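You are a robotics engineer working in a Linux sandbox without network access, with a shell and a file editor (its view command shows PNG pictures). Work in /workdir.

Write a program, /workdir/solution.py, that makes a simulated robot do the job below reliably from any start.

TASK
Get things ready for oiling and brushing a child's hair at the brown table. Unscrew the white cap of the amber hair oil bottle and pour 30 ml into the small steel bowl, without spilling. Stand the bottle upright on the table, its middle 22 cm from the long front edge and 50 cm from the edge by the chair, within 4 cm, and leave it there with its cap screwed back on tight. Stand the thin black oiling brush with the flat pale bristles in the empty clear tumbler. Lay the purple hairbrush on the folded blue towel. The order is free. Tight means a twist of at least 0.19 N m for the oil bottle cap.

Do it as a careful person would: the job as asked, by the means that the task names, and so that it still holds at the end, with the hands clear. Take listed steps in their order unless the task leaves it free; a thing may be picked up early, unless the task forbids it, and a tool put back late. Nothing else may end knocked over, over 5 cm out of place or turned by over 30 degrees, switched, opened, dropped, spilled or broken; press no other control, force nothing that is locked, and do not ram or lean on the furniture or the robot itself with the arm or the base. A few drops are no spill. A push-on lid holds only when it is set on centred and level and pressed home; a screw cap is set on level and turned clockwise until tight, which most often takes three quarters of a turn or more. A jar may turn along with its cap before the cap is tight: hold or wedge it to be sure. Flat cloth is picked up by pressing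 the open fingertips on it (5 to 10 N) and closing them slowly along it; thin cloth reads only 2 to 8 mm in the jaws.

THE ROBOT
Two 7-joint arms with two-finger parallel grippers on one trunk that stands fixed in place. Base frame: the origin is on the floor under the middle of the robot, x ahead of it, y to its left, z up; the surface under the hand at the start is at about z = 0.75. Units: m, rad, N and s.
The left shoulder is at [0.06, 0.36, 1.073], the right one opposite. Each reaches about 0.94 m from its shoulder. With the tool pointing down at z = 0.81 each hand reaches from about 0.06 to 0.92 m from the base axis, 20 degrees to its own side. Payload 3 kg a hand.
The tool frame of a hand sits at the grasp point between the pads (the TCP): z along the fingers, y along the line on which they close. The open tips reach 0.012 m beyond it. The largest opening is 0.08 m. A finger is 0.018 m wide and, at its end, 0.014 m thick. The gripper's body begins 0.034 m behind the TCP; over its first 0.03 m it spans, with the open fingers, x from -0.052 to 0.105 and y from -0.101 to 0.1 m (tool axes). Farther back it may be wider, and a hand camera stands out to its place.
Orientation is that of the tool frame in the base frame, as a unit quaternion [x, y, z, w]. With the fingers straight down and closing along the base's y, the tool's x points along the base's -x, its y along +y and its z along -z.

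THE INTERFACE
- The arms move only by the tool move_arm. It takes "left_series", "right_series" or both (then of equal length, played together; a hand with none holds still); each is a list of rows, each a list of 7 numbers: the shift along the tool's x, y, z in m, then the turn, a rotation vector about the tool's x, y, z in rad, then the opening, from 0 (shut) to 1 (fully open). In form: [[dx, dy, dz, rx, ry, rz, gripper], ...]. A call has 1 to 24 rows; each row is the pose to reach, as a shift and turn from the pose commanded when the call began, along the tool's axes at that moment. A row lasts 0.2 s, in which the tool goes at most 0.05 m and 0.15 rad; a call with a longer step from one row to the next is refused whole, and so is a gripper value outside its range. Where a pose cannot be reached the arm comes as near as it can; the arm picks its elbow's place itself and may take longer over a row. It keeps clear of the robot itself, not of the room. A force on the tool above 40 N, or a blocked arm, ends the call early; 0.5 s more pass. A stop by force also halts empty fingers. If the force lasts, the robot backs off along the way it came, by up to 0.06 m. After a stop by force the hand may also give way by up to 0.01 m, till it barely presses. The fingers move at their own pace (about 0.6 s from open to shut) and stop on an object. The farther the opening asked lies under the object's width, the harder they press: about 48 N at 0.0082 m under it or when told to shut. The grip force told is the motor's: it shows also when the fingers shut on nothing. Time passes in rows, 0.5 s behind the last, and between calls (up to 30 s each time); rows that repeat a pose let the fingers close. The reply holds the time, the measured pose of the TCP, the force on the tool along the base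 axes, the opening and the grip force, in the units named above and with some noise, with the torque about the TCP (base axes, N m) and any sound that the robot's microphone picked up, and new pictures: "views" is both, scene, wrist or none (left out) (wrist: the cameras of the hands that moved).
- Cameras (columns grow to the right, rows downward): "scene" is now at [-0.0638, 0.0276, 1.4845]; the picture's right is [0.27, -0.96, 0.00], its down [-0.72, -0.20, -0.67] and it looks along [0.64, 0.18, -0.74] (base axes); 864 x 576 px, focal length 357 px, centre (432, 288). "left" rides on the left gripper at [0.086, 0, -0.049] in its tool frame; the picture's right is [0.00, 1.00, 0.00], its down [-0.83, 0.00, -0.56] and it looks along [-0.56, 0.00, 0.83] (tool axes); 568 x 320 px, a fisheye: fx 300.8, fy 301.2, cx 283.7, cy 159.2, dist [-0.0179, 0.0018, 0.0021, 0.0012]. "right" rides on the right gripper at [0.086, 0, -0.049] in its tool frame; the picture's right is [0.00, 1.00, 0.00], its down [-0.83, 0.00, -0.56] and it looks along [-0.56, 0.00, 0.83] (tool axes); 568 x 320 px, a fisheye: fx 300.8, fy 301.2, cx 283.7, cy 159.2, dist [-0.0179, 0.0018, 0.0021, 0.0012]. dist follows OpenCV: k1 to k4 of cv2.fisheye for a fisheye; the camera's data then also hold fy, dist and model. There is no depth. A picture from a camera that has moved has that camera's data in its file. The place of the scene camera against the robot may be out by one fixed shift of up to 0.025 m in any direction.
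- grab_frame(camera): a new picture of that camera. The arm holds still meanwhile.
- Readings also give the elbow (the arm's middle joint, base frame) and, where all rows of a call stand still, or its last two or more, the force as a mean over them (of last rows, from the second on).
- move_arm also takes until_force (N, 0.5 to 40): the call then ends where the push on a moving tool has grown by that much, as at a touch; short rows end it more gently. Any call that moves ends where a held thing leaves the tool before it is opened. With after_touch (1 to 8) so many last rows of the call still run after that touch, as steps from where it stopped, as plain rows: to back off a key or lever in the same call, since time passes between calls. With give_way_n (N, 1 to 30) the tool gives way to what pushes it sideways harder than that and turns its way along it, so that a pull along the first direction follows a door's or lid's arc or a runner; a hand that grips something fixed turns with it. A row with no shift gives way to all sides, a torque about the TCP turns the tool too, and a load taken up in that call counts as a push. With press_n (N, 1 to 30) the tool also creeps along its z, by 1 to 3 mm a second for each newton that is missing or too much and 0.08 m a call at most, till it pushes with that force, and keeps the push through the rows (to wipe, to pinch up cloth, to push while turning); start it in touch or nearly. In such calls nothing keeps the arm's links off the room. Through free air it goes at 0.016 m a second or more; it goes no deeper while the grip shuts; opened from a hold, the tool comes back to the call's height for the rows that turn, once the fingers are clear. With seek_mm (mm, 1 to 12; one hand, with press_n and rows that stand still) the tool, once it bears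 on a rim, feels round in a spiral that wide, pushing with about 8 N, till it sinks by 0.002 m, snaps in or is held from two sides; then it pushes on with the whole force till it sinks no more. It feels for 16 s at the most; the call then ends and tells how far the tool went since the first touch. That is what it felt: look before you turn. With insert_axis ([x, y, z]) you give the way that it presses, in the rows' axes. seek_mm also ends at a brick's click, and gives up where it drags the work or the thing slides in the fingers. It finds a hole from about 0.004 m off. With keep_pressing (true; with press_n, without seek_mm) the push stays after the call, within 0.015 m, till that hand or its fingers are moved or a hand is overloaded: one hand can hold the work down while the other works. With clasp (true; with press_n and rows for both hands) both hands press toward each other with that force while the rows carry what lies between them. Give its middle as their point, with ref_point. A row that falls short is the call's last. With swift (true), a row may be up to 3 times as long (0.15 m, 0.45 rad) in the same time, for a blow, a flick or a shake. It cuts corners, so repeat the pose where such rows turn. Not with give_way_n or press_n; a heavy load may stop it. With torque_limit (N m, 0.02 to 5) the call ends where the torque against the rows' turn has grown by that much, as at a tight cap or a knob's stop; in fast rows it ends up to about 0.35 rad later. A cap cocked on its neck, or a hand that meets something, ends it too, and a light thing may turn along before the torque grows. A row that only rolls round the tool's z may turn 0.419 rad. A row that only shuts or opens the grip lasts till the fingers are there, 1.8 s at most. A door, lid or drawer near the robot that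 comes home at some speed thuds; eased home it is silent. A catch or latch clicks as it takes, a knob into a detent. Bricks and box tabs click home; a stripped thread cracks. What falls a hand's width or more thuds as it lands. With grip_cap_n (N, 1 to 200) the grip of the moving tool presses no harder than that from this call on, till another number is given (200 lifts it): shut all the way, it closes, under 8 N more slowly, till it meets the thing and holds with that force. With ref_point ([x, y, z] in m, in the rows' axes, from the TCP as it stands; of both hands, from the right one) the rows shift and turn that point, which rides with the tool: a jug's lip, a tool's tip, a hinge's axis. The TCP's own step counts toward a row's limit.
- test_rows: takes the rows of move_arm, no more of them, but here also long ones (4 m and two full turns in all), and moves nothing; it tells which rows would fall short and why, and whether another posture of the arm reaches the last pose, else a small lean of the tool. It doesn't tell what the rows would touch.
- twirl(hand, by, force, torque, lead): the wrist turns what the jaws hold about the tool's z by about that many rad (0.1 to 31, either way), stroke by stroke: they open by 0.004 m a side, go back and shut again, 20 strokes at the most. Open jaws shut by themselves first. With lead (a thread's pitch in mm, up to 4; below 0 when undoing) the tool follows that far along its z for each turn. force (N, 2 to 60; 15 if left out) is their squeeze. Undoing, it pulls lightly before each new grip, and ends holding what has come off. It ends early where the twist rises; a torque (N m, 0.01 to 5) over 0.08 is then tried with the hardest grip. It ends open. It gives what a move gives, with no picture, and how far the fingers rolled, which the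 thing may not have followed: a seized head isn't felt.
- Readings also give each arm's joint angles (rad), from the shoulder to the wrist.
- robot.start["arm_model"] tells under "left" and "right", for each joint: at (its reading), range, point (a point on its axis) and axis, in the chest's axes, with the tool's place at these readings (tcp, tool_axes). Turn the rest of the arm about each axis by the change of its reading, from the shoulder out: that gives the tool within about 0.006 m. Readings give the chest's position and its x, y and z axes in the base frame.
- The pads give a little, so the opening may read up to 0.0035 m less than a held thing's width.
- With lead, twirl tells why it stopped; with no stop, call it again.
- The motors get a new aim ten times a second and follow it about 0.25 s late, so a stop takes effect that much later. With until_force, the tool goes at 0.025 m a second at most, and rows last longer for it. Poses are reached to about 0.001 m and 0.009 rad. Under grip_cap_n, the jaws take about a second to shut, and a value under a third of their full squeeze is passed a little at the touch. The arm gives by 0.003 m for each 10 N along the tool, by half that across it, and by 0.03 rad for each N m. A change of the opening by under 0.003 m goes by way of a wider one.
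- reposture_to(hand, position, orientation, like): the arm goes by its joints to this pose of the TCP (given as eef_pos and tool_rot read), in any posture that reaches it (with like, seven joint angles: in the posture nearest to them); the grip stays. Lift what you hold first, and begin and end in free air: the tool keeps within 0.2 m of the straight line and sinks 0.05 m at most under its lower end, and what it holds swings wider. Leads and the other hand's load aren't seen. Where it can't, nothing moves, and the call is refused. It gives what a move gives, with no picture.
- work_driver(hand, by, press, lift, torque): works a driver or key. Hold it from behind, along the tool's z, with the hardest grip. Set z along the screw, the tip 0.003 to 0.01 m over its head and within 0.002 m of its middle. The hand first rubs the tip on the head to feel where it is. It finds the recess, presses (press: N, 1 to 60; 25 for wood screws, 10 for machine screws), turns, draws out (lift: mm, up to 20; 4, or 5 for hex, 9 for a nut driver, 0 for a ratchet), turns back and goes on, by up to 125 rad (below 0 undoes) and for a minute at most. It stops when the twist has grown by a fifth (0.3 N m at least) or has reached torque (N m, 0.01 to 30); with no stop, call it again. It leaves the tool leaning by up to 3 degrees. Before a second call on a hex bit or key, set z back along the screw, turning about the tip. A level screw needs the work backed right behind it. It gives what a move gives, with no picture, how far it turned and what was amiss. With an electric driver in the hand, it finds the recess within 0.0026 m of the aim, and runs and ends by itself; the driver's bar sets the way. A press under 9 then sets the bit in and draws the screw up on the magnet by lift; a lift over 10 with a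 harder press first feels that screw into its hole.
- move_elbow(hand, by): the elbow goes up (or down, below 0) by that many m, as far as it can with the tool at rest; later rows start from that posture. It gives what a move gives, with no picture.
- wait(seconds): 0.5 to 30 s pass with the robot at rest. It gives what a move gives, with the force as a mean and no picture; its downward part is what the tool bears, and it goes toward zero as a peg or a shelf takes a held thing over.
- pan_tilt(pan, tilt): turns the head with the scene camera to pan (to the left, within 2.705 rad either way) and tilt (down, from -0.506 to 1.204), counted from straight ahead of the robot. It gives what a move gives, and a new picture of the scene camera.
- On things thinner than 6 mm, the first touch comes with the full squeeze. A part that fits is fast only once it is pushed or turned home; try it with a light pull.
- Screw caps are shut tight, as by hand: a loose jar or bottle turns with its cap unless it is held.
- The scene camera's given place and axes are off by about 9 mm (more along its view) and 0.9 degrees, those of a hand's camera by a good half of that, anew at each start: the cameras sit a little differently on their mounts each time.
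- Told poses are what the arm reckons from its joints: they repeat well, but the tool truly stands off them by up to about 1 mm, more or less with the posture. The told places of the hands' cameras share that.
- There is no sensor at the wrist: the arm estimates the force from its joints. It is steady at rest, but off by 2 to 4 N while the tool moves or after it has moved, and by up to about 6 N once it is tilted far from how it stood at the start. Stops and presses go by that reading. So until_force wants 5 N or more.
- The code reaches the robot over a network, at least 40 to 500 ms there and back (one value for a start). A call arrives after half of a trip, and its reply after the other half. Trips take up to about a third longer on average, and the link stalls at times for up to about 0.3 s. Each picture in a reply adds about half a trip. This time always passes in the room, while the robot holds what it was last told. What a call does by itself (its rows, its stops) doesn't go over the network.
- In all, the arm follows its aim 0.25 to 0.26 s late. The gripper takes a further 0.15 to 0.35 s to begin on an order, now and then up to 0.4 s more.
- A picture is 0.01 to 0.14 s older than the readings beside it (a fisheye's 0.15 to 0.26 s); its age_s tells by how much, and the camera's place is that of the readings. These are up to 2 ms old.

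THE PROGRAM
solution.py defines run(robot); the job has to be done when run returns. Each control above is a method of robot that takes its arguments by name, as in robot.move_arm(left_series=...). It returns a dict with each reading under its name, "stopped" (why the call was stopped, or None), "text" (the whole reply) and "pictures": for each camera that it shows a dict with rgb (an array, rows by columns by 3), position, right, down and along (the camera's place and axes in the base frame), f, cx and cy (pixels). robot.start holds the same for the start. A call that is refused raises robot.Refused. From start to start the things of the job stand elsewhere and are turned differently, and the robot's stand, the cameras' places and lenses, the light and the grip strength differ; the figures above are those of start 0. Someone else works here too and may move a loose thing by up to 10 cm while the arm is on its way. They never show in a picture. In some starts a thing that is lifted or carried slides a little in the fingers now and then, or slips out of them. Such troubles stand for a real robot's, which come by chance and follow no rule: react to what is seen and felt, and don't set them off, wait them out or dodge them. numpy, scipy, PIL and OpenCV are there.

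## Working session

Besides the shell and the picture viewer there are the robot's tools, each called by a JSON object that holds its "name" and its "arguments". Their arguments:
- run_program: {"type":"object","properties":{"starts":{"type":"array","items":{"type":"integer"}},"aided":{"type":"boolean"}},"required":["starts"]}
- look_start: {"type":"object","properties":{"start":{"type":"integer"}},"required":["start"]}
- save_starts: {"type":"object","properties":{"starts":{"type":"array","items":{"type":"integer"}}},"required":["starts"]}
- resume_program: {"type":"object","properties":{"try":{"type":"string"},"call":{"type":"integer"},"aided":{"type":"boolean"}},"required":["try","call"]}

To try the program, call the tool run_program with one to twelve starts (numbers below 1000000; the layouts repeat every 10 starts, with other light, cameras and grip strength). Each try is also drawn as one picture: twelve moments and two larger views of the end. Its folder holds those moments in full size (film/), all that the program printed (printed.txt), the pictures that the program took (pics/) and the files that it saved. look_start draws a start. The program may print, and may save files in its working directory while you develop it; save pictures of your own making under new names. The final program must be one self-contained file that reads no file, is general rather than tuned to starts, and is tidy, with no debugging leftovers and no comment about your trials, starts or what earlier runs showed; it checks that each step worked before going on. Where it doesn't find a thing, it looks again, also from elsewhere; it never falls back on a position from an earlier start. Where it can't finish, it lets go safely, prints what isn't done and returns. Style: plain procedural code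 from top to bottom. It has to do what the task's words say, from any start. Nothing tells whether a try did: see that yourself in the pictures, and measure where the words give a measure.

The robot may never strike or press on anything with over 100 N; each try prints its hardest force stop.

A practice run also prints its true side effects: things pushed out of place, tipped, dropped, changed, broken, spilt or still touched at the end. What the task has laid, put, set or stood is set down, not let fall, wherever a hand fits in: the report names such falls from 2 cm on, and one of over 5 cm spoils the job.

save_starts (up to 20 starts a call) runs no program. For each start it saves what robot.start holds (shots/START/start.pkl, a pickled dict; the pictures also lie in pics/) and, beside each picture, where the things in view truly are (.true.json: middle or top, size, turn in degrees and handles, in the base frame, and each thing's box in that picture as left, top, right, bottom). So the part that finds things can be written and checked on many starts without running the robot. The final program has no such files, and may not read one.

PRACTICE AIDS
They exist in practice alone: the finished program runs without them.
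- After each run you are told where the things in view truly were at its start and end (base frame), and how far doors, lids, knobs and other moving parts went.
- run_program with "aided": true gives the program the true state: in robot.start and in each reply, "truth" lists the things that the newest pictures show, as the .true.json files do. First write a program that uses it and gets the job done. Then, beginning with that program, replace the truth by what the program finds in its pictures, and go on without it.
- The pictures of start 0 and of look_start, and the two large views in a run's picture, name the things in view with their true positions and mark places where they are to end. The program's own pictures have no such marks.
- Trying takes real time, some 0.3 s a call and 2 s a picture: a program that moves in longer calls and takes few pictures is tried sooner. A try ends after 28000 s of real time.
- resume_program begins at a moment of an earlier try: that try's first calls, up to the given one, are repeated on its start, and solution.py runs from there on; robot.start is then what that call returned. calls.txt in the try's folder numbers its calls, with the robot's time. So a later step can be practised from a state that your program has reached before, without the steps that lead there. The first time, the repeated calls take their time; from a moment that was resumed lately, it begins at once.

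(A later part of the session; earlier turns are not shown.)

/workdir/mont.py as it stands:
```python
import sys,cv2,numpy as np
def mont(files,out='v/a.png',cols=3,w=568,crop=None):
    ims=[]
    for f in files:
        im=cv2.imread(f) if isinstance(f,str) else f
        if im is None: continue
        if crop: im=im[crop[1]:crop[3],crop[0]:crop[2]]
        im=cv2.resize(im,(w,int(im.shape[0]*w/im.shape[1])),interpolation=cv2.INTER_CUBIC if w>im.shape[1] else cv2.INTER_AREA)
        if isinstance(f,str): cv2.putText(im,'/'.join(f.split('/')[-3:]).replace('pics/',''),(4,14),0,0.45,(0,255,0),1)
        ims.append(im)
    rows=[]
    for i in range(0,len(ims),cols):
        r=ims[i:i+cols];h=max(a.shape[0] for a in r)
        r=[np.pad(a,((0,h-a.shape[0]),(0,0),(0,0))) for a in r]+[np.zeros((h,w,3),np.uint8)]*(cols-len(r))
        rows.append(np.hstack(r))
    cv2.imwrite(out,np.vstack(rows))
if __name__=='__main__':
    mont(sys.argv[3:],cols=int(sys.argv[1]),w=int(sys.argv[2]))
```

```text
truly, at the start (base frame, m): hair oil bottle middle [0.511, -0.007, 0.811], turned -112.0 degrees; steel oil bowl middle [0.36, -0.246, 0.769], turned -2.0 degrees; table front strip top [0.428, 0.09, 0.75], turned -90.0 degrees; oiling brush middle [0.45, -0.352, 0.754], turned 90.0 degrees; tumbler middle [0.67, 0.103, 0.796], turned -100.0 degrees; hairbrush middle [0.381, -0.05, 0.77], turned -90.0 degrees; folded hand towel middle [0.391, 0.3, 0.777], turned 3.0 degrees; oil bottle cap middle [0.511, -0.007, 0.869], turned -112.0 degrees; charging plug middle [0.624, 0.195, 0.753], turned 141.0 degrees; hair piece middle [0.61, -0.375, 0.753], its own corners [[0.591, -0.235, 0.753], [0.571, -0.475, 0.753], [0.643, -0.515, 0.753], [0.629, -0.235, 0.753]], 100% lying open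; hair band middle [0.675, -0.253, 0.752]; phone middle [0.696, 0.302, 0.754], turned 141.0 degrees; dressing comb middle [0.67, -0.128, 0.752], turned -20.0 degrees; folded notice middle [0.624, 0.393, 0.765], its own corners [[0.54, 0.358, 0.75], [0.56, 0.342, 0.807], [0.661, 0.466, 0.807], [0.641, 0.482, 0.75]], 53% lying open; pin box lid middle [0.778, -0.258, 0.774], turned to -0.0 degrees (shut 0.0, open 115.0); charging cable middle [0.801, 0.077, 0.762]
truly, at the end (base frame, m): hair oil bottle middle [0.52, -0.04, 0.811], turned -108.0 degrees; steel oil bowl middle [0.36, -0.246, 0.769], turned -2.0 degrees; table front strip top [0.428, 0.09, 0.75], turned -90.0 degrees; oiling brush middle [0.445, -0.168, 0.754], turned 92.0 degrees; tumbler middle [0.67, 0.103, 0.796], turned -100.0 degrees; hairbrush middle [0.39, 0.299, 0.825], turned 2.0 degrees; folded hand towel middle [0.391, 0.3, 0.777], turned 3.0 degrees; oil bottle cap middle [0.52, -0.04, 0.869], turned 163.0 degrees; folded notice middle [0.624, 0.393, 0.765], its own corners [[0.54, 0.358, 0.75], [0.56, 0.342, 0.807], [0.661, 0.466, 0.807], [0.641, 0.482, 0.75]], 53% lying open; hair piece middle [0.61, -0.375, 0.753], its own corners [[0.591, -0.235, 0.753], [0.571, -0.475, 0.753], [0.643, -0.515, 0.753], [0.629, -0.235, 0.753]], 100% lying open; charging plug middle [0.624, 0.195, 0.753], turned 141.0 degrees; hair band middle [0.675, -0.253, 0.752]; phone middle [0.696, 0.302, 0.754], turned 141.0 degrees; dressing comb middle [0.67, -0.128, 0.752], turned -20.0 degrees
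truly, parts that move: pin box lid turns from 0 (shut) to 115 (open) degrees: -0 at the start, -0 to -0 on the way, -0 at the end; section clip jaw turns from 0 (shut) to 26 (open) degrees: -0 at the start, -0 to -0 on the way, -0 at the end; orange hair clip jaw turns from 0 (shut) to 26 (open) degrees: -0 at the start, -0 to -0 on the way, -0 at the end; card wallet flap turns from 0 (shut) to 170 (open) degrees: -0 at the start, -0 to -0 on the way, -0 at the end; radio tuning knob turns from 0 (shut) to 270 (open) degrees: 0 at the start, 0 to 0 on the way, 0 at the end; trinket box lid turns from 0 (shut) to 105 (open) degrees: -0 at the start, -0 to -0 on the way, -0 at the end; sticker booklet cover turns from 0 (shut) to 180 (open) degrees: -0 at the start, -0 to -0 on the way, -0 at the end; radio volume knob turns from 0 (shut) to 270 (open) degrees: 0 at the start, 0 to 0 on the way, 0 at the end
me': 'tumbler', 'centre': [0.67, 0.103, 0.796], 'size': [0.08, 0.078, 0.092], 'yaw': -100.0, 'tilt': 0, 'foot_top_z': [0.75, 0.842]}
cap grip t 91.0 left open 0.0241 34.2 F [0.5, 1.6, 1.5] ('oil bottle cap', [-0.0, 0.0, 0.004], 0) ('hair oil bottle', [0.0, -0.001, 0.062], 0)
cap lift t 94.3 left open 0.0241 35.3 F [1.2, 2.6, -0.4] ('oil bottle cap', [0.0, -0.001, 0.004], 0) ('hair oil bottle', [0.0, -0.001, 0.062], 0)
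side grip t 105.4 right open 0.0424 34.9 F [1.4, -1.9, 2.2] ('hair oil bottle', [0.03, -0.0, 0.0], 0)
it has come off its thread and is still held ['fingers rolled: -5.428'] [-0.0006 -0.0003  0.0084]
cap off t 136.9 left open 0.024 35.2 F [1.4, 1.7, 1.0] ('oil bottle cap', [-0.0, -0.0, 0.003], 0)
neck t 136.9 right open 0.0424 34.7 F [2.3, -1.3, 2.7] ('hair oil bottle', [0.03, 0.0, -0.0], 0)
pour pre t 152.2 right open 0.0424 34.8 F [0.7, 0.0, -1.0] ('hair oil bottle', [0.029, 0.0, -0.001], 54)
off left [0.043  0.0094] [2.855, -1.281, -1.573, 2.11, -1.471, 1.098, 0.449]
off right [0.0006 0.0326] [-1.44, -0.562, 1.724, 2.808, 1.302, 0.723, 0.407]
off right [0.0028 0.0849] [-1.44, -0.562, 1.724, 2.808, 1.302, 0.723, 0.407]
off right [0.0054 0.1373] [-1.44, -0.562, 1.724, 2.808, 1.302, 0.723, 0.407]
off right [0.008  0.1896] [-1.44, -0.562, 1.724, 2.808, 1.302, 0.723, 0.407]
poured L t 188.4 left open 0.024 35.4 F [-0.1, 1.7, 0.1] ('oil bottle cap', [-0.001, -0.0, 0.003], 20)
poured R t 188.4 right open 0.0424 34.6 F [0.6, -1.6, -0.8] ('hair oil bottle', [0.03, -0.0, -0.001], 70)
back R t 201.9 right open 0.0421 33.9 F [2.8, -1.1, 1.4] ('hair oil bottle', [0.03, -0.001, -0.001], 1)
back L t 204.8 left open 0.024 34.6 F [1.1, 2.5, 0.9] ('oil bottle cap', [-0.001, 0.0, 0.003], 1)
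offset [0.001 0.001 0.   ]
STOP ['left'] stopped in row 1 (left hand): the force on the tool changed by as much as was asked; the commanded pose now lies on the row's line, as far along as the tool got
seat [-0.0003 -0.0003  0.0004]
the twist at the wrist rose to the torque asked for ['fingers rolled: 4.276'] [-0.0002  0.0006 -0.0021]
cap on t 234.1 left open 0.0382 0.1 F [0.2, 2.7, 0.8] ('oil bottle cap', [-0.002, 0.0, 0.004], 0)
[0.    0.    0.058] 163.0 -108.0
goal t 252.1 left open 0.0241 35.2 F [0.1, 1.6, 1.2] ('oil bottle cap', [0.0, -0.0, 0.005], 0) ('hair oil bottle', [-0.0, -0.0, 0.063], 0)
STOP ['left'] stopped in row 1 (left hand): the force on the tool changed by as much as was asked; the commanded pose now lies on the row's line, as far along as the tool got

start 8: the program ran to its end; ended at 254 s after 129 calls; force stops 0; side effects: none; picture: runs/007_start8/film.png
truly, at the start (base frame, m): hair oil bottle middle [0.537, -0.007, 0.811], turned -4.0 degrees; steel oil bowl middle [0.331, -0.27, 0.769], turned 73.0 degrees; table front strip top [0.428, 0.14, 0.75], turned -90.0 degrees; oiling brush middle [0.498, -0.328, 0.754], turned 67.0 degrees; tumbler middle [0.716, 0.161, 0.796], turned 5.0 degrees; hairbrush middle [0.384, -0.011, 0.77], turned -77.0 degrees; folded hand towel middle [0.402, 0.279, 0.777], turned 66.0 degrees; oil bottle cap middle [0.537, -0.007, 0.869], turned -4.0 degrees; charging plug middle [0.624, 0.245, 0.753], turned 141.0 degrees; phone middle [0.696, 0.352, 0.754], turned 141.0 degrees; folded notice middle [0.624, 0.443, 0.765], its own corners [[0.54, 0.408, 0.75], [0.56, 0.392, 0.807], [0.661, 0.516, 0.807], [0.641, 0.532, 0.75]], 53% lying open; hair piece middle [0.61, -0.325,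 0.753], its own corners [[0.591, -0.185, 0.753], [0.571, -0.425, 0.753], [0.643, -0.465, 0.753], [0.629, -0.185, 0.753]], 100% lying open; charging cable middle [0.801, 0.127, 0.762]; section clip jaw middle [0.77, -0.34, 0.758], turned to -0.0 degrees (shut 0.0, open 26.0); hair band middle [0.675, -0.203, 0.752]; talc bottle cap middle [0.922, -0.203, 0.889], turned -36.0 degrees
truly, at the end (base frame, m): hair oil bottle middle [0.519, 0.007, 0.811], turned -3.0 degrees; steel oil bowl middle [0.331, -0.27, 0.769], turned 73.0 degrees; table front strip top [0.428, 0.14, 0.75], turned -90.0 degrees; oiling brush middle [0.713, 0.184, 0.832], turned -81.0 degrees; tumbler middle [0.716, 0.161, 0.796], turned 5.0 degrees; hairbrush middle [0.402, 0.28, 0.825], turned -115.0 degrees; folded hand towel middle [0.402, 0.279, 0.777], turned 66.0 degrees; hair piece middle [0.61, -0.325, 0.753], its own corners [[0.591, -0.185, 0.753], [0.571, -0.425, 0.753], [0.643, -0.465, 0.753], [0.629, -0.185, 0.753]], 100% lying open; folded notice middle [0.624, 0.443, 0.765], its own corners [[0.54, 0.408, 0.75], [0.56, 0.392, 0.807], [0.661, 0.516, 0.807], [0.641, 0.532, 0.75]], 53% lying open; charging plug middle [0.624, 0.245, 0.753], turned 141.0 degrees; oil bottle cap middle [0.519, 0.007, 0.869], turned -93.0 degrees; phone middle [0.696, 0.352, 0.754], turned 141.0 degrees; hair band middle [0.675, -0.203, 0.752]
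truly, parts that move: section clip jaw turns from 0 (shut) to 26 (open) degrees: -0 at the start, -0 to -0 on the way, -0 at the end; pin box lid turns from 0 (shut) to 115 (open) degrees: -0 at the start, -0 to -0 on the way, -0 at the end; orange hair clip jaw turns from 0 (shut) to 26 (open) degrees: -0 at the start, -0 to -0 on the way, -0 at the end; card wallet flap turns from 0 (shut) to 170 (open) degrees: -0 at the start, -0 to -0 on the way, -0 at the end; trinket box lid turns from 0 (shut) to 105 (open) degrees: -0 at the start, -0 to -0 on the way, -0 at the end; radio tuning knob turns from 0 (shut) to 270 (open) degrees: 0 at the start, 0 to 0 on the way, 0 at the end; sticker booklet cover turns from 0 (shut) to 180 (open) degrees: -0 at the start, -0 to -0 on the way, -0 at the end; radio volume knob turns from 0 (shut) to 270 (open) degrees: 0 at the start, 0 to 0 on the way, 0 at the end
, 'tilt': 55, 'foot_top_z': [0.761, 0.903]} {'name': 'tumbler', 'centre': [0.716, 0.161, 0.796], 'size': [0.08, 0.078, 0.092], 'yaw': 5.0, 'tilt': 0, 'foot_top_z': [0.75, 0.842]}
cap grip t 85.0 left open 0.0239 43.6 F [0.1, -0.7, 0.4] ('oil bottle cap', [0.0, -0.001, 0.003], 0) ('hair oil bottle', [0.0, 0.0, 0.061], 0)
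cap lift t 88.2 left open 0.0236 42.0 F [0.5, -0.1, -0.6] ('oil bottle cap', [0.0, -0.0, 0.015], 1) ('hair oil bottle', [0.0, -0.001, 0.073], 1)
side grip t 99.2 right open 0.0422 43.3 F [0.6, -3.5, 1.5] ('hair oil bottle', [0.03, 0.0, -0.001], 1)
it has come off its thread and is still held ['fingers rolled: -5.603'] [-0.0003 -0.0019  0.0087]
cap off t 130.9 left open 0.0236 43.9 F [0.0, -0.2, 1.3] ('oil bottle cap', [-0.001, -0.0, 0.014], 0)
neck t 130.9 right open 0.0422 43.3 F [1.0, -5.1, -0.3] ('hair oil bottle', [0.03, 0.0, -0.002], 1)
pour pre t 146.0 right open 0.0422 43.1 F [0.7, -2.2, -0.3] ('hair oil bottle', [0.029, 0.001, -0.002], 55)
off right [0.0003 0.0208] [-1.389, -0.518, 1.644, 2.894, 1.295, 0.67, 0.344]
off right [0.0026 0.0727] [-1.389, -0.518, 1.644, 2.894, 1.295, 0.67, 0.344]
off right [0.0052 0.125 ] [-1.389, -0.518, 1.644, 2.894, 1.295, 0.67, 0.344]
off right [0.0079 0.1773] [-1.389, -0.518, 1.644, 2.894, 1.295, 0.67, 0.344]
poured L t 183.2 left open 0.0236 43.7 F [-0.5, -1.6, -3.0] ('oil bottle cap', [-0.001, -0.001, 0.015], 20)
poured R t 183.2 right open 0.0422 42.9 F [0.9, -1.9, -0.2] ('hair oil bottle', [0.029, 0.001, -0.002], 70)
back R t 197.0 right open 0.0422 43.1 F [0.4, -4.6, -1.0] ('hair oil bottle', [0.029, -0.0, -0.001], 0)
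back L t 199.6 left open 0.0236 43.9 F [-0.7, -0.3, 0.5] ('oil bottle cap', [-0.001, 0.0, 0.015], 0)
offset [-0.002  0.001  0.   ]
STOP ['left'] stopped in row 1 (left hand): the force on the tool changed by as much as was asked; the commanded pose now lies on the row's line, as far along as the tool got
seat [-0.002  -0.0013  0.0011]
the twist at the wrist rose to the torque asked for ['fingers rolled: 4.485'] [-0.0022 -0.0027 -0.0014]
cap on t 229.5 left open 0.0376 0.1 F [-0.9, -1.4, 0.6] ('oil bottle cap', [0.0, -0.0, 0.015], 0)
[0.    0.    0.058] -93.0 -3.0
goal t 246.4 left open 0.0238 43.8 F [0.6, -1.0, 0.6] ('oil bottle cap', [-0.003, -0.001, 0.015], 0) ('hair oil bottle', [-0.003, -0.001, 0.073], 0)
STOP ['left'] stopped in row 1 (left hand): the force on the tool changed by as much as was asked; the commanded pose now lies on the row's line, as far along as the tool got

start 9: the program ran to its end; ended at 305 s after 128 calls; force stops 1, the hardest at 40 N; side effects: oil brush on the floor; oil brush was dropped, not set down; picture: runs/007_start9/film.png
truly, at the start (base frame, m): hair oil bottle middle [0.581, 0.13, 0.811], turned -36.0 degrees; steel oil bowl middle [0.53, -0.07, 0.769], turned -90.0 degrees; table front strip top [0.478, 0.19, 0.75], turned -90.0 degrees; oiling brush middle [0.41, -0.18, 0.754], turned -177.0 degrees; tumbler middle [0.699, 0.231, 0.796], turned 17.0 degrees; hairbrush middle [0.392, 0.032, 0.77], turned 81.0 degrees; folded hand towel middle [0.49, 0.33, 0.777], turned -90.0 degrees; oil bottle cap middle [0.581, 0.13, 0.869], turned -36.0 degrees; folded notice middle [0.674, 0.493, 0.765], its own corners [[0.59, 0.458, 0.75], [0.61, 0.442, 0.807], [0.711, 0.566, 0.807], [0.691, 0.582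, 0.75]], 53% lying open; charging plug middle [0.674, 0.295, 0.753], turned 141.0 degrees; phone middle [0.746, 0.402, 0.754], turned 141.0 degrees; hair band middle [0.725, -0.153, 0.752]; dressing comb middle [0.72, -0.028, 0.752], turned -20.0 degrees; hair piece middle [0.66, -0.275, 0.753], its own corners [[0.641, -0.135, 0.753], [0.621, -0.375, 0.753], [0.693, -0.415, 0.753], [0.679, -0.135, 0.753]], 100% lying open; pin box lid middle [0.828, -0.158, 0.774], turned to -0.0 degrees (shut 0.0, open 115.0); orange hair clip jaw middle [0.789, 0.013, 0.758], turned to -0.0 degrees (shut 0.0, open 26.0)
truly, at the end (base frame, m): hair oil bottle middle [0.568, 0.06, 0.811], turned -31.0 degrees; steel oil bowl middle [0.53, -0.07, 0.769], turned -90.0 degrees; table front strip top [0.478, 0.19, 0.75], turned -90.0 degrees; oiling brush middle [0.348, -0.074, 0.004], turned -176.0 degrees; tumbler middle [0.699, 0.231, 0.796], turned 17.0 degrees; hairbrush middle [0.489, 0.33, 0.825], turned 90.0 degrees; folded hand towel middle [0.49, 0.33, 0.777], turned -90.0 degrees; oil bottle cap middle [0.568, 0.06, 0.869], turned 90.0 degrees; hair piece middle [0.66, -0.275, 0.753], its own corners [[0.641, -0.135, 0.753], [0.621, -0.375, 0.753], [0.693, -0.415, 0.753], [0.679, -0.135, 0.753]], 100% lying open; charging plug middle [0.674, 0.295, 0.753], turned 141.0 degrees; folded notice middle [0.674, 0.493, 0.765], its own corners [[0.59, 0.458, 0.75], [0.61, 0.442, 0.807], [0.711, 0.566, 0.807], [0.691, 0.582, 0.75]], 53% lying open; phone middle [0.746, 0.402, 0.754], turned 141.0 degrees
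truly, parts that move: pin box lid turns from 0 (shut) to 115 (open) degrees: -0 at the start, -0 to -0 on the way, -0 at the end; orange hair clip jaw turns from 0 (shut) to 26 (open) degrees: -0 at the start, -0 to -0 on the way, -0 at the end; section clip jaw turns from 0 (shut) to 26 (open) degrees: -0 at the start, -0 to -0 on the way, -0 at the end; card wallet flap turns from 0 (shut) to 170 (open) degrees: -0 at the start, -0 to -0 on the way, -0 at the end; radio tuning knob turns from 0 (shut) to 270 (open) degrees: 0 at the start, 0 to 0 on the way, 0 at the end; trinket box lid turns from 0 (shut) to 105 (open) degrees: -0 at the start, -0 to -0 on the way, -0 at the end; radio volume knob turns from 0 (shut) to 270 (open) degrees: 0 at the start, 0 to 0 on the way, 0 at the end
3, 0.6, 1.7] ('oiling brush', [0.971, 0.167, 0.225], 180)
tip [0.6976 0.2309 0.7548] {'name': 'oiling brush', 'centre': [0.348, -0.074, 0.004], 'size': [0.169, 0.034, 0.008], 'yaw': -176.0, 'tilt': 180, 'foot_top_z': [0.0, 0.008]}
{'name': 'oiling brush', 'centre': [0.348, -0.074, 0.004], 'size': [0.169, 0.034, 0.008], 'yaw': -176.0, 'tilt': 180, 'foot_top_z': [0.0, 0.008]} {'name': 'tumbler', 'centre': [0.699, 0.231, 0.796], 'size': [0.08, 0.078, 0.092], 'yaw': 17.0, 'tilt': 0, 'foot_top_z': [0.75, 0.842]}
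cap grip t 104.0 left open 0.0242 34.8 F [-1.8, -1.2, -1.0] ('oil bottle cap', [0.0, 0.0, 0.004], 0) ('hair oil bottle', [0.0, 0.0, 0.062], 0)
cap lift t 109.4 left open 0.0242 35.0 F [-1.1, -1.0, -2.7] ('oil bottle cap', [0.0, -0.0, 0.003], 1) ('hair oil bottle', [-0.0, 0.0, 0.062], 1)
side grip t 122.5 right open 0.0426 35.0 F [1.1, -0.8, 0.2] ('hair oil bottle', [0.028, 0.0, -0.0], 0)
it has come off its thread and is still held ['fingers rolled: -5.603'] [-0.0002 -0.0005  0.0087]
cap off t 154.8 left open 0.0242 35.1 F [0.4, -2.9, -3.4] ('oil bottle cap', [-0.0, 0.0, 0.005], 0)
neck t 154.8 right open 0.0426 34.4 F [-0.4, -1.5, -0.2] ('hair oil bottle', [0.028, 0.0, -0.0], 1)
pour pre t 170.7 right open 0.0426 34.4 F [0.2, -0.5, -0.8] ('hair oil bottle', [0.028, 0.0, -0.0], 55)
poured L t 216.3 left open 0.024 34.6 F [-0.7, -2.5, -2.1] ('oil bottle cap', [0.0, -0.0, 0.004], 21)
poured R t 216.3 right open 0.0419 32.5 F [0.6, 2.4, -0.6] ('hair oil bottle', [0.029, 0.0, 0.001], 72)
back R t 229.2 right open 0.0419 33.0 F [0.0, -1.3, -0.4] ('hair oil bottle', [0.028, 0.0, 0.0], 2)
back L t 233.0 left open 0.024 34.6 F [-1.8, -2.0, -1.4] ('oil bottle cap', [-0.0, -0.0, 0.004], 1)
offset [0. 0. 0.]
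STOP ['left'] stopped in row 1 (left hand): the force on the tool changed by as much as was asked; the commanded pose now lies on the row's line, as far along as the tool got
seat [-0.0004 -0.0006  0.0126]
the twist at the wrist rose to the torque asked for ['fingers rolled: 7.156'] [ 0.0004 -0.0003  0.0092]
cap on t 274.8 left open 0.0378 0.1 F [-0.5, -2.0, -1.9] ('oil bottle cap', [-0.004, 0.001, 0.014], 2)
[ 0.001 -0.001  0.058] 90.0 -31.0
goal t 294.6 left open 0.0242 34.9 F [-1.0, -2.3, -2.5] ('oil bottle cap', [-0.004, 0.0, 0.006], 2) ('hair oil bottle', [-0.002, -0.001, 0.064], 2)
STOP ['left'] stopped in row 1 (left hand): the force on the tool changed by as much as was asked; the commanded pose now lies on the row's line, as far along as the tool got
```

```bash
cd /workdir
python3 - <<'E'
import pickle,numpy as np
from scipy.spatial.transform import Rotation as Rot
np.set_printoptions(precision=3,suppress=True)
for s in range(1,10):
    L=pickle.load(open(f'runs/007_start{s}/log.pkl','rb'))
    out=[]
    for l in L:
        n=l['now'];t=l['tag']
        if t in('hb_grip','hb_lift','hb_carry','hb_down','ob_grip','ob_lift','ob_carry','ob_down'):
            h,name=('left','hairbrush') if t[0]=='h' else('right','oiling brush')
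            R=Rot.from_quat(n[h+'_tool_rot']).as_matrix();o=l['all'][name]
            out.append(f"{t[3:]} {n[h+'_opening']*1000:.0f} {np.round(1000*R.T@(np.array(o['centre'])-n[h+'_eef_pos'])).astype(int).tolist()}/{o['tilt']}")
    print(s,'HB',' | '.join(out[:4]));print('  OB',' | '.join(out[4:]))
    print('   ',[x[:70] for x in open(f'runs/007_start{s}/printed.txt').read().split('cap grip')[0].split('\n') if x.startswith(('off','MOVED')) or (x.startswith('STOP') and 'asked' not in x)])
E
```

```text
1 HB grip 25 [40, 0, -6]/2 | lift 0 [37, 0, 154]/3 | carry 0 [-229, -103, 170]/3 | down 14 [-229, -102, 48]/3
  OB grip 0 [100, -7, 59]/0 | lift 0 [-1, -8, 277]/0 | carry 0 [541, 105, -177]/0 | down 0 [416, 104, -284]/0
    ["STOP ['left'] stopped in row 6 (left hand): the held thing left the to", "STOP ['left'] stopped in row 2 (left hand): the force on the tool pass", 'off right [0.0051 0.0146] [-2.094, 0.771, 2.286, 2.52, -0.579, 1.236, ']
2 HB grip 27 [-95, 0, -6]/3 | lift 27 [-95, 0, -6]/3 | carry 27 [-96, 0, 0]/4 | down 27 [-96, 0, -4]/1
  OB grip 0 [-104, 48, 792]/0 | lift 0 [-204, 46, 1010]/0 | carry 0 [1182, 152, 225]/0 | down 0 [1057, 150, 121]/0
    []
3 HB grip 25 [-40, 0, -6]/3 | lift 25 [-39, 0, -6]/3 | carry 25 [-39, 1, -7]/3 | down 25 [-40, 0, -6]/3
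  OB grip 0 [-29, 0, 124]/0 | lift 0 [-6, 1, 255]/0 | carry 0 [-424, -379, -136]/0 | down 0 [-272, -381, -203]/0
    ['off right [0.0873 0.    ] [0.829, -0.443, -1.127, 3.03, -0.949, 0.328,', 'off right [0.1072 0.    ] [0.829, -0.442, -1.126, 3.03, -0.951, 0.326,']
4 HB grip 28 [80, 0, -7]/2 | lift 28 [79, 0, -6]/2 | carry 28 [79, -1, -6]/3 | down 28 [79, -1, -6]/2
  OB grip 14 [-47, 0, 19]/0 | lift 14 [-47, 0, 19]/0 | carry 14 [-47, 1, 18]/57 | down 14 [-48, 0, 19]/75
    ['off right [0.1389 0.7739] [0.291, 1.148, 0.159, 0.452, 0.63, 1.82, 1.2', 'off right [0.0397 0.0029] [0.194, 1.487, 1.047, 0.466, 0.082, 0.995, 1', 'off right [0.0499 0.0026] [0.169, 1.531, 1.124, 0.496, 0.002, 0.965, 1']
5 HB grip 27 [-96, 0, -6]/3 | lift 27 [-96, 0, -7]/3 | carry 27 [-96, 0, -6]/3 | down 27 [-96, 0, -6]/3
  OB grip 4 [82, 1, 49]/1 | lift 4 [82, 1, 49]/1 | carry 4 [83, 1, 51]/75 | down 5 [85, 2, 43]/73
    ['off right [0.0183 0.031 ] [0.255, 0.852, 0.501, 1.513, 0.74, 0.005, -1']
6 HB grip 0 [14, 44, 10]/3 | lift 0 [16, 43, 174]/3 | carry 0 [-431, 93, 170]/3 | down 14 [-429, 92, 47]/3
  OB grip 0 [196, 0, 103]/0 | lift 0 [95, -1, 323]/0 | carry 0 [605, -168, -208]/0 | down 0 [562, -187, -258]/0
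    ["STOP ['left'] stopped in row 2 (left hand): the force on the tool pass", 'off right [0.033  0.1146] [0.639, 1.218, -0.22, 0.468, 0.745, 0.805, -', 'off right [0.0408 0.105 ] [0.635, 1.243, -0.218, 0.429, 0.733, 0.805, ', 'off right [0.1019 0.0844] [0.607, 1.257, -0.068, 0.473, 0.6, 0.714, -0', 'off right [0.1105 0.074 ] [0.579, 1.306, 0.054, 0.456, 0.469, 0.663, -']
7 HB grip 28 [-80, 0, -6]/3 | lift 28 [-80, 0, -7]/3 | carry 28 [-79, 0, -6]/4 | down 28 [-80, 0, -7]/3
  OB grip 0 [207, -3, 110]/0 | lift 0 [107, -3, 327]/0 | carry 0 [470, 43, -92]/0 | down 0 [343, 43, -198]/0
    ['off left [0.0871 0.0052] [1.093, -1.241, -1.094, 3.032, -1.066, 1.293,', 'off left [0.1371 0.0052] [1.093, -1.241, -1.094, 3.032, -1.066, 1.292,']
8 HB grip 25 [-40, 0, -5]/3 | lift 25 [-39, 0, -6]/3 | carry 25 [-39, 0, -5]/3 | down 25 [-39, 0, -5]/2
  OB grip 14 [-47, 0, 18]/0 | lift 14 [-47, 0, 18]/0 | carry 13 [-52, 1, 19]/75 | down 13 [-52, 0, 19]/75
    []
9 HB grip 25 [40, -1, -6]/3 | lift 25 [40, 0, -6]/3 | carry 25 [40, 0, -6]/3 | down 25 [40, 0, -6]/3
  OB grip 0 [-218, 111, 728]/169 | lift 0 [-325, 110, 954]/180 | carry 0 [1098, 176, 325]/180 | down 0 [971, 167, 225]/180
    ["STOP ['right'] stopped in row 1 (right hand): the force on the tool pa"]
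```

```bash
cd /workdir
cat > v_cam.py <<'E'
# ---------------------------------------------------------------- cameras

def make_view(hand, picture):
    """A hand camera's picture together with its told pose and lens."""
    return dict(hand=hand, rgb=np.ascontiguousarray(picture['rgb']),
                told_at=np.array(picture['position'], float),
                told_axes=Rot.from_matrix(np.array(
                    [picture['right'], picture['down'], picture['along']]).T).as_matrix(),
                focal=np.array([picture['f'], picture['fy']]),
                centre=np.array([picture['cx'], picture['cy']]),
                dist=np.array(picture['dist'], float))


def camera_pose(view, mount=None):
    """Place and axes of the camera, corrected for how it sits on its mount."""
    mount = MOUNT[view['hand']] if mount is None else mount
    axes = view['told_axes']
    return view['told_at'] + axes @ mount[:3], axes @ Rot.from_rotvec(mount[3:]).as_matrix()


def lens_factor(view, angle):
    a2, k = angle * angle, view['dist']
    return 1 + a2 * (k[0] + a2 * (k[1] + a2 * (k[2] + a2 * k[3])))


def project(view, points):
    """Pixels of base-frame points."""
    at, axes = camera_pose(view)
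    local = (np.asarray(points) - at) @ axes
    off_axis = np.hypot(local[..., 0], local[..., 1]) + 1e-12
    angle = np.arctan2(off_axis, local[..., 2])
    scale = angle * lens_factor(view, np.minimum(angle, 1.3)) / off_axis
    return view['centre'] + view['focal'] * local[..., :2] * scale[..., None]


def local_rays(view, pixels):
    """Unit rays through pixels, in the camera's own axes."""
    flat = (np.asarray(pixels, float) - view['centre']) / view['focal']
    bent = np.linalg.norm(flat, axis=-1) + 1e-12
    angle = bent
    for _ in range(4):
        angle = bent / lens_factor(view, angle)
    return np.concatenate([flat * (np.sin(angle) / bent)[..., None], np.cos(angle)[..., None]], -1)


def at_height(view, pixels, z):
    """Where the rays through pixels meet the level plane at height z."""
    at, axes = camera_pose(view)
    rays = local_rays(view, pixels) @ axes.T
    return at + rays * ((z - at[2]) / np.minimum(rays[..., 2], -1e-3))[..., None]


def sample(image, pixels):
    """Values of an image at sub-pixel places."""
    flat = np.asarray(pixels, np.float32).reshape(-1, 2)
    padded = np.resize(flat, (-(-len(flat) // 1024) * 1024, 2)).reshape(-1, 1024, 2)
    values = cv2.remap(image, padded, None, cv2.INTER_LINEAR, borderMode=cv2.BORDER_REPLICATE)
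    return values.reshape(-1, *image.shape[2:])[:len(flat)].reshape(pixels.shape[:-1] + image.shape[2:])


def in_picture(view, pixels, margin=2):
    height, width = view['rgb'].shape[:2]
    return ((pixels[..., 0] > margin) & (pixels[..., 0] < width - 1 - margin)
            & (pixels[..., 1] > margin) & (pixels[..., 1] < height - 1 - margin))


def in_sight(view, pixels):
    """Inside the picture and not behind the hand's own fingers."""
    u, v = pixels[..., 0] - view['centre'][0], pixels[..., 1]
    inner = max(view.get('opening', 0.08) * 1250 - 15, 0) if not view.get('holding') else -1
    return in_picture(view, pixels) & ~((v > 232) & (np.abs(u) > inner) & (np.abs(u) < 250))


def grid(centre, half, cell):
    """Square-celled grid of base x (rows) and y (columns) round a centre."""
    half = np.broadcast_to(half, 2)
    xs, ys = (centre[i] + np.arange(-int(half[i] / cell), int(half[i] / cell) + 1) * cell for i in (0, 1))
    return np.stack(np.meshgrid(xs, ys, indexing='ij'), -1)


def lifted(xy, z):
    xy = np.asarray(xy, float)[..., :2]
    return np.concatenate([xy, np.broadcast_to(z, xy.shape[:-1])[..., None]], -1)


def plan_view(view, cells, z, image=None):
    """The picture laid onto the level plane at height z, and where that plane is seen."""
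    pixels = project(view, lifted(cells, z))
    return sample(view['rgb'] if image is None else image, pixels), in_sight(view, pixels)


def match_views(views, reach):
    """Pairs of rays to the same small marks on the table, from every two views."""
    cell, half = 0.0015, 9
    cells = grid((0.6, 0.0), (0.3, 0.55), cell)
    maps = []
    for view in views:
        rgb, seen = plan_view(view, cells, WORLD['table'])
        seen &= np.linalg.norm(cells - view['told_at'][:2], axis=-1) < 0.42
        fine = cv2.GaussianBlur(np.log(rgb.astype(np.float32) + 12), (0, 0), 0.8)
        maps.append((fine - cv2.GaussianBlur(fine, (0, 0), 6),
                     cv2.erode(seen.astype(np.uint8), np.ones((2 * half + 3,) * 2), borderValue=0)))
    pairs = []
    for i, (first, seen) in enumerate(maps):
        corners = cv2.goodFeaturesToTrack(first.mean(2), 150, 0.004, 10, mask=seen, blockSize=7)
        for col, row in ([] if corners is None else corners[:, 0].astype(int)):
            span = half + reach
            if min(row, col) < span or row + span >= cells.shape[0] or col + span >= cells.shape[1]:
                continue
            patch = first[row - half:row + half + 1, col - half:col + half + 1]
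            for j, (second, other_seen) in enumerate(maps):
                if j == i or not other_seen[row, col]:
                    continue
                score = cv2.matchTemplate(second[row - span:row + span + 1, col - span:col + span + 1],
                                          patch, cv2.TM_CCOEFF_NORMED)
                r, c = np.unravel_index(score.argmax(), score.shape)
                if score[r, c] < 0.8 or min(r, c) == 0 or max(r, c) == 2 * reach:
                    continue
                shift = np.array([r + peak_offset(score[r - 1:r + 2, c]),
                                  c + peak_offset(score[r, c - 1:c + 2])]) - reach
                pairs.append((i, j, *cells[row, col], *(cells[row, col] + shift * cell)))
    pairs = np.array(pairs).reshape(-1, 6)
    index = pairs[:, :2].astype(int)
    rays = np.zeros((len(pairs), 2, 3))
    for k, view in enumerate(views):
        at, axes = camera_pose(view)
        for side in (0, 1):
            mine = index[:, side] == k
            rays[mine, side] = (lifted(pairs[mine, 2 + 2 * side:4 + 2 * side], WORLD['table']) - at) @ axes
    return index, rays


def peak_offset(three):
    """Sub-sample place of a peak from the three values round it."""
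    return 0.5 * (three[0] - three[2]) / min(three[0] - 2 * three[1] + three[2], -1e-9)


def calibrate(views):
    """Finds how the hand cameras sit on their mounts: all views must agree on the table's marks."""
    def misfit(x):
        poses = [camera_pose(view, x[:6] if view['hand'] == 'left' else x[6:]) for view in views]
        at, axes = np.array([p[0] for p in poses])[index], np.array([p[1] for p in poses])[index]
        ways = np.einsum('nsij,nsj->nsi', axes, rays)
        slope = ways[..., :2] / ways[..., 2:]
        spots = at[..., :2] + slope * (WORLD['table'] - at[..., 2:])
        gap, parallax = spots[:, 0] - spots[:, 1], slope[:, 0] - slope[:, 1]
        size = np.linalg.norm(parallax, axis=1) + 1e-9
        across = (gap[:, 0] * parallax[:, 1] - gap[:, 1] * parallax[:, 0]) / size
        along = (gap * parallax).sum(1) / size + 0.003 * size
        return np.concatenate([across / 0.0006, along / np.hypot(0.0006, 0.012 * size),
                               x / np.tile([0.01] * 3 + [0.02] * 3, 2)])

    for reach, scale in ((14, 4.0), (4, 1.0)):
        index, rays = match_views(views, reach)
        if len(index) < 100:
            return False
        fit = least_squares(misfit, np.r_[MOUNT['left'], MOUNT['right']],
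                            loss='cauchy', f_scale=scale, x_scale=0.005)
        MOUNT['left'], MOUNT['right'] = fit.x[:6], fit.x[6:]
    DEBUG.update(n=len(index),res=np.median(np.abs(fit.fun[:len(index)]))*0.6)
    return True
E
cat > dev.py <<'E'
import numpy as np, cv2, pickle, time, sys
from scipy.spatial.transform import Rotation as Rot
from scipy.optimize import least_squares
from scipy import ndimage
from mont import mont
np.set_printoptions(precision=4,suppress=True,linewidth=200)
MOUNT={'left':np.zeros(6),'right':np.zeros(6)}
WORLD={'table':0.75}
DEBUG={}
exec(open('v_cam.py').read())
OLD=['runs/006_start0']+[f'runs/007_start{s}' for s in range(1,10)]
def load(d):
    L=pickle.load(open(d+'/log.pkl','rb'))
    for l in L:
        l['views']={}
        for c,p in l['pics'].items():
            p['rgb']=cv2.imdecode(np.frombuffer(p['rgb'],np.uint8),1)
            if c!='scene':
                l['views'][c]=v=make_view(c,p); v['opening']=l['now'][c+'_opening']; v['holding']=l['now'][c+'_grasp_force']>3; v['tag']=l['tag']; v['truth']=l['all']
    return L
def views(L,*tags): return [v for l in L if l['tag'] in tags for v in l['views'].values()]
def bgr(a): return np.ascontiguousarray(a[...,::-1])
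E
cat > t1.py <<'E'
from dev import *
for d in OLD:
    L=load(d)
    for tags in(('survey',),('survey','hb_above','hb_done','ob_above','ob_done','cap_above','goal_done','watch0','ob_lift','hb_lift')):
        MOUNT['left']=np.zeros(6);MOUNT['right']=np.zeros(6);t=time.time()
        calibrate(views(L,*tags))
        print(d[-6:],np.round(MOUNT['left']*1000,1),np.round(MOUNT['right']*1000,1),DEBUG['n'],round(DEBUG['res'],2),round(time.time()-t,1))
E
python3 t1.py; python3 - <<'E'
from dev import *
L=load(OLD[1]); mont([bgr(v['rgb']) for v in views(L,'survey')],cols=4,w=440)
E
```

```text
start0 [ -5.9  -5.9  -1.8 -19.1  -3.8  -4.2] [-0.7  2.2  1.  -5.6 -5.3  1.4] 1624 1.05 6.4
start0 [-4.3  2.2 -2.9 -1.5 -7.8  1.7] [-2.5  0.9  2.3 -7.  -2.1  4.2] 4612 1.03 21.4
start1 [ -3.   -3.  -15.9  -9.9  -3.2  -9.5] [ -0.1  -0.2   9.2 -10.8   2.5  -9.1] 1464 1.19 6.1
start1 [ -2.5   0.1 -11.1   0.6  -4.5  -3. ] [-1.5  0.8  8.9 -7.6  5.5 -5.1] 4121 0.91 16.7
start2 [ 6.5 -2.4 -9.4 -5.7 -9.3  1.6] [  3.3  -1.3   3.1  -5.8  12.9 -10.6] 2128 1.02 7.1
start2 [  6.5  -1.3 -10.   -5.8  -9.1   1.7] [ 3.5 -0.7  0.7 -5.1 11.6 -5.6] 5948 1.0 22.5
start3 [-1.1 -1.6  0.6 -4.4 -1.8 12.2] [  2.5   0.3   4.5 -10.5  11.8 -17.2] 1190 0.84 7.1
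start3 [-1.7  1.3 -0.3  4.1 -0.6 13.1] [  2.3   0.1   4.7 -11.5  11.7 -17.4] 3371 0.88 25.1
start4 [ 3.   0.6 -0.   0.1  2.4  9. ] [ 0.   0.6 -3.4 -8.1 -1.4  8. ] 2230 0.97 7.8
start4 [ 3.  -0.3  0.1 -0.8  1.9  7.9] [-0.3  3.8 -2.3  1.1 -1.6 10.2] 6224 0.84 23.6
start5 [  2.7  -2.3   4.7 -20.   -1.9   5.7] [  2.2  -4.2 -11.5   0.6   0.7  -6. ] 1815 0.8 6.7
start5 [  2.8  -1.1   4.6 -14.7  -1.8   3.2] [  2.2  -4.7 -11.6  -1.6   0.1  -4. ] 4951 0.81 21.0
start6 [ 2.5 -3.2  9.1 -7.5  6.6 -0.5] [  4.5  -4.7   1.9 -22.1   4.6  -2.7] 1498 0.99 6.6
start6 [ 1.7 -1.   5.7 -5.2  8.8  0.3] [  6.9  -0.8  -0.3 -15.1  -1.3  -2.6] 3840 1.31 20.1
start7 [ 0.9 -2.3 -1.9 -4.5 -7.6 11.4] [ 1.   8.6  2.  -4.9 -3.4  9.3] 1672 0.71 6.3
start7 [ 0.6 -3.6 -2.3 -7.5 -7.6 10.6] [ 0.   6.8  2.7 -9.2 -0.8  7.8] 4819 0.91 19.1
start8 [  1.9  -0.4   6.7  -5.3 -11.6   4.7] [  1.4   0.7  -4.6 -21.5   8.9   9.8] 2149 1.03 6.4
start8 [-0.9 -1.3  6.  -7.9 -6.1  6.1] [  2.9  -1.4  -4.9 -28.5   5.7   8. ] 5823 1.21 20.9
start9 [-1.4 -3.   8.1 -6.9 -5.5 -1.9] [ -2.1  -3.2  -4.6  -7.    1.5 -13.2] 1768 0.92 7.3
start9 [-2.4 -1.5  6.4 -4.3 -4.4 -0.7] [-1.8  0.4 -3.3  1.6 -0.4 -8.8] 4491 0.82 20.5
```

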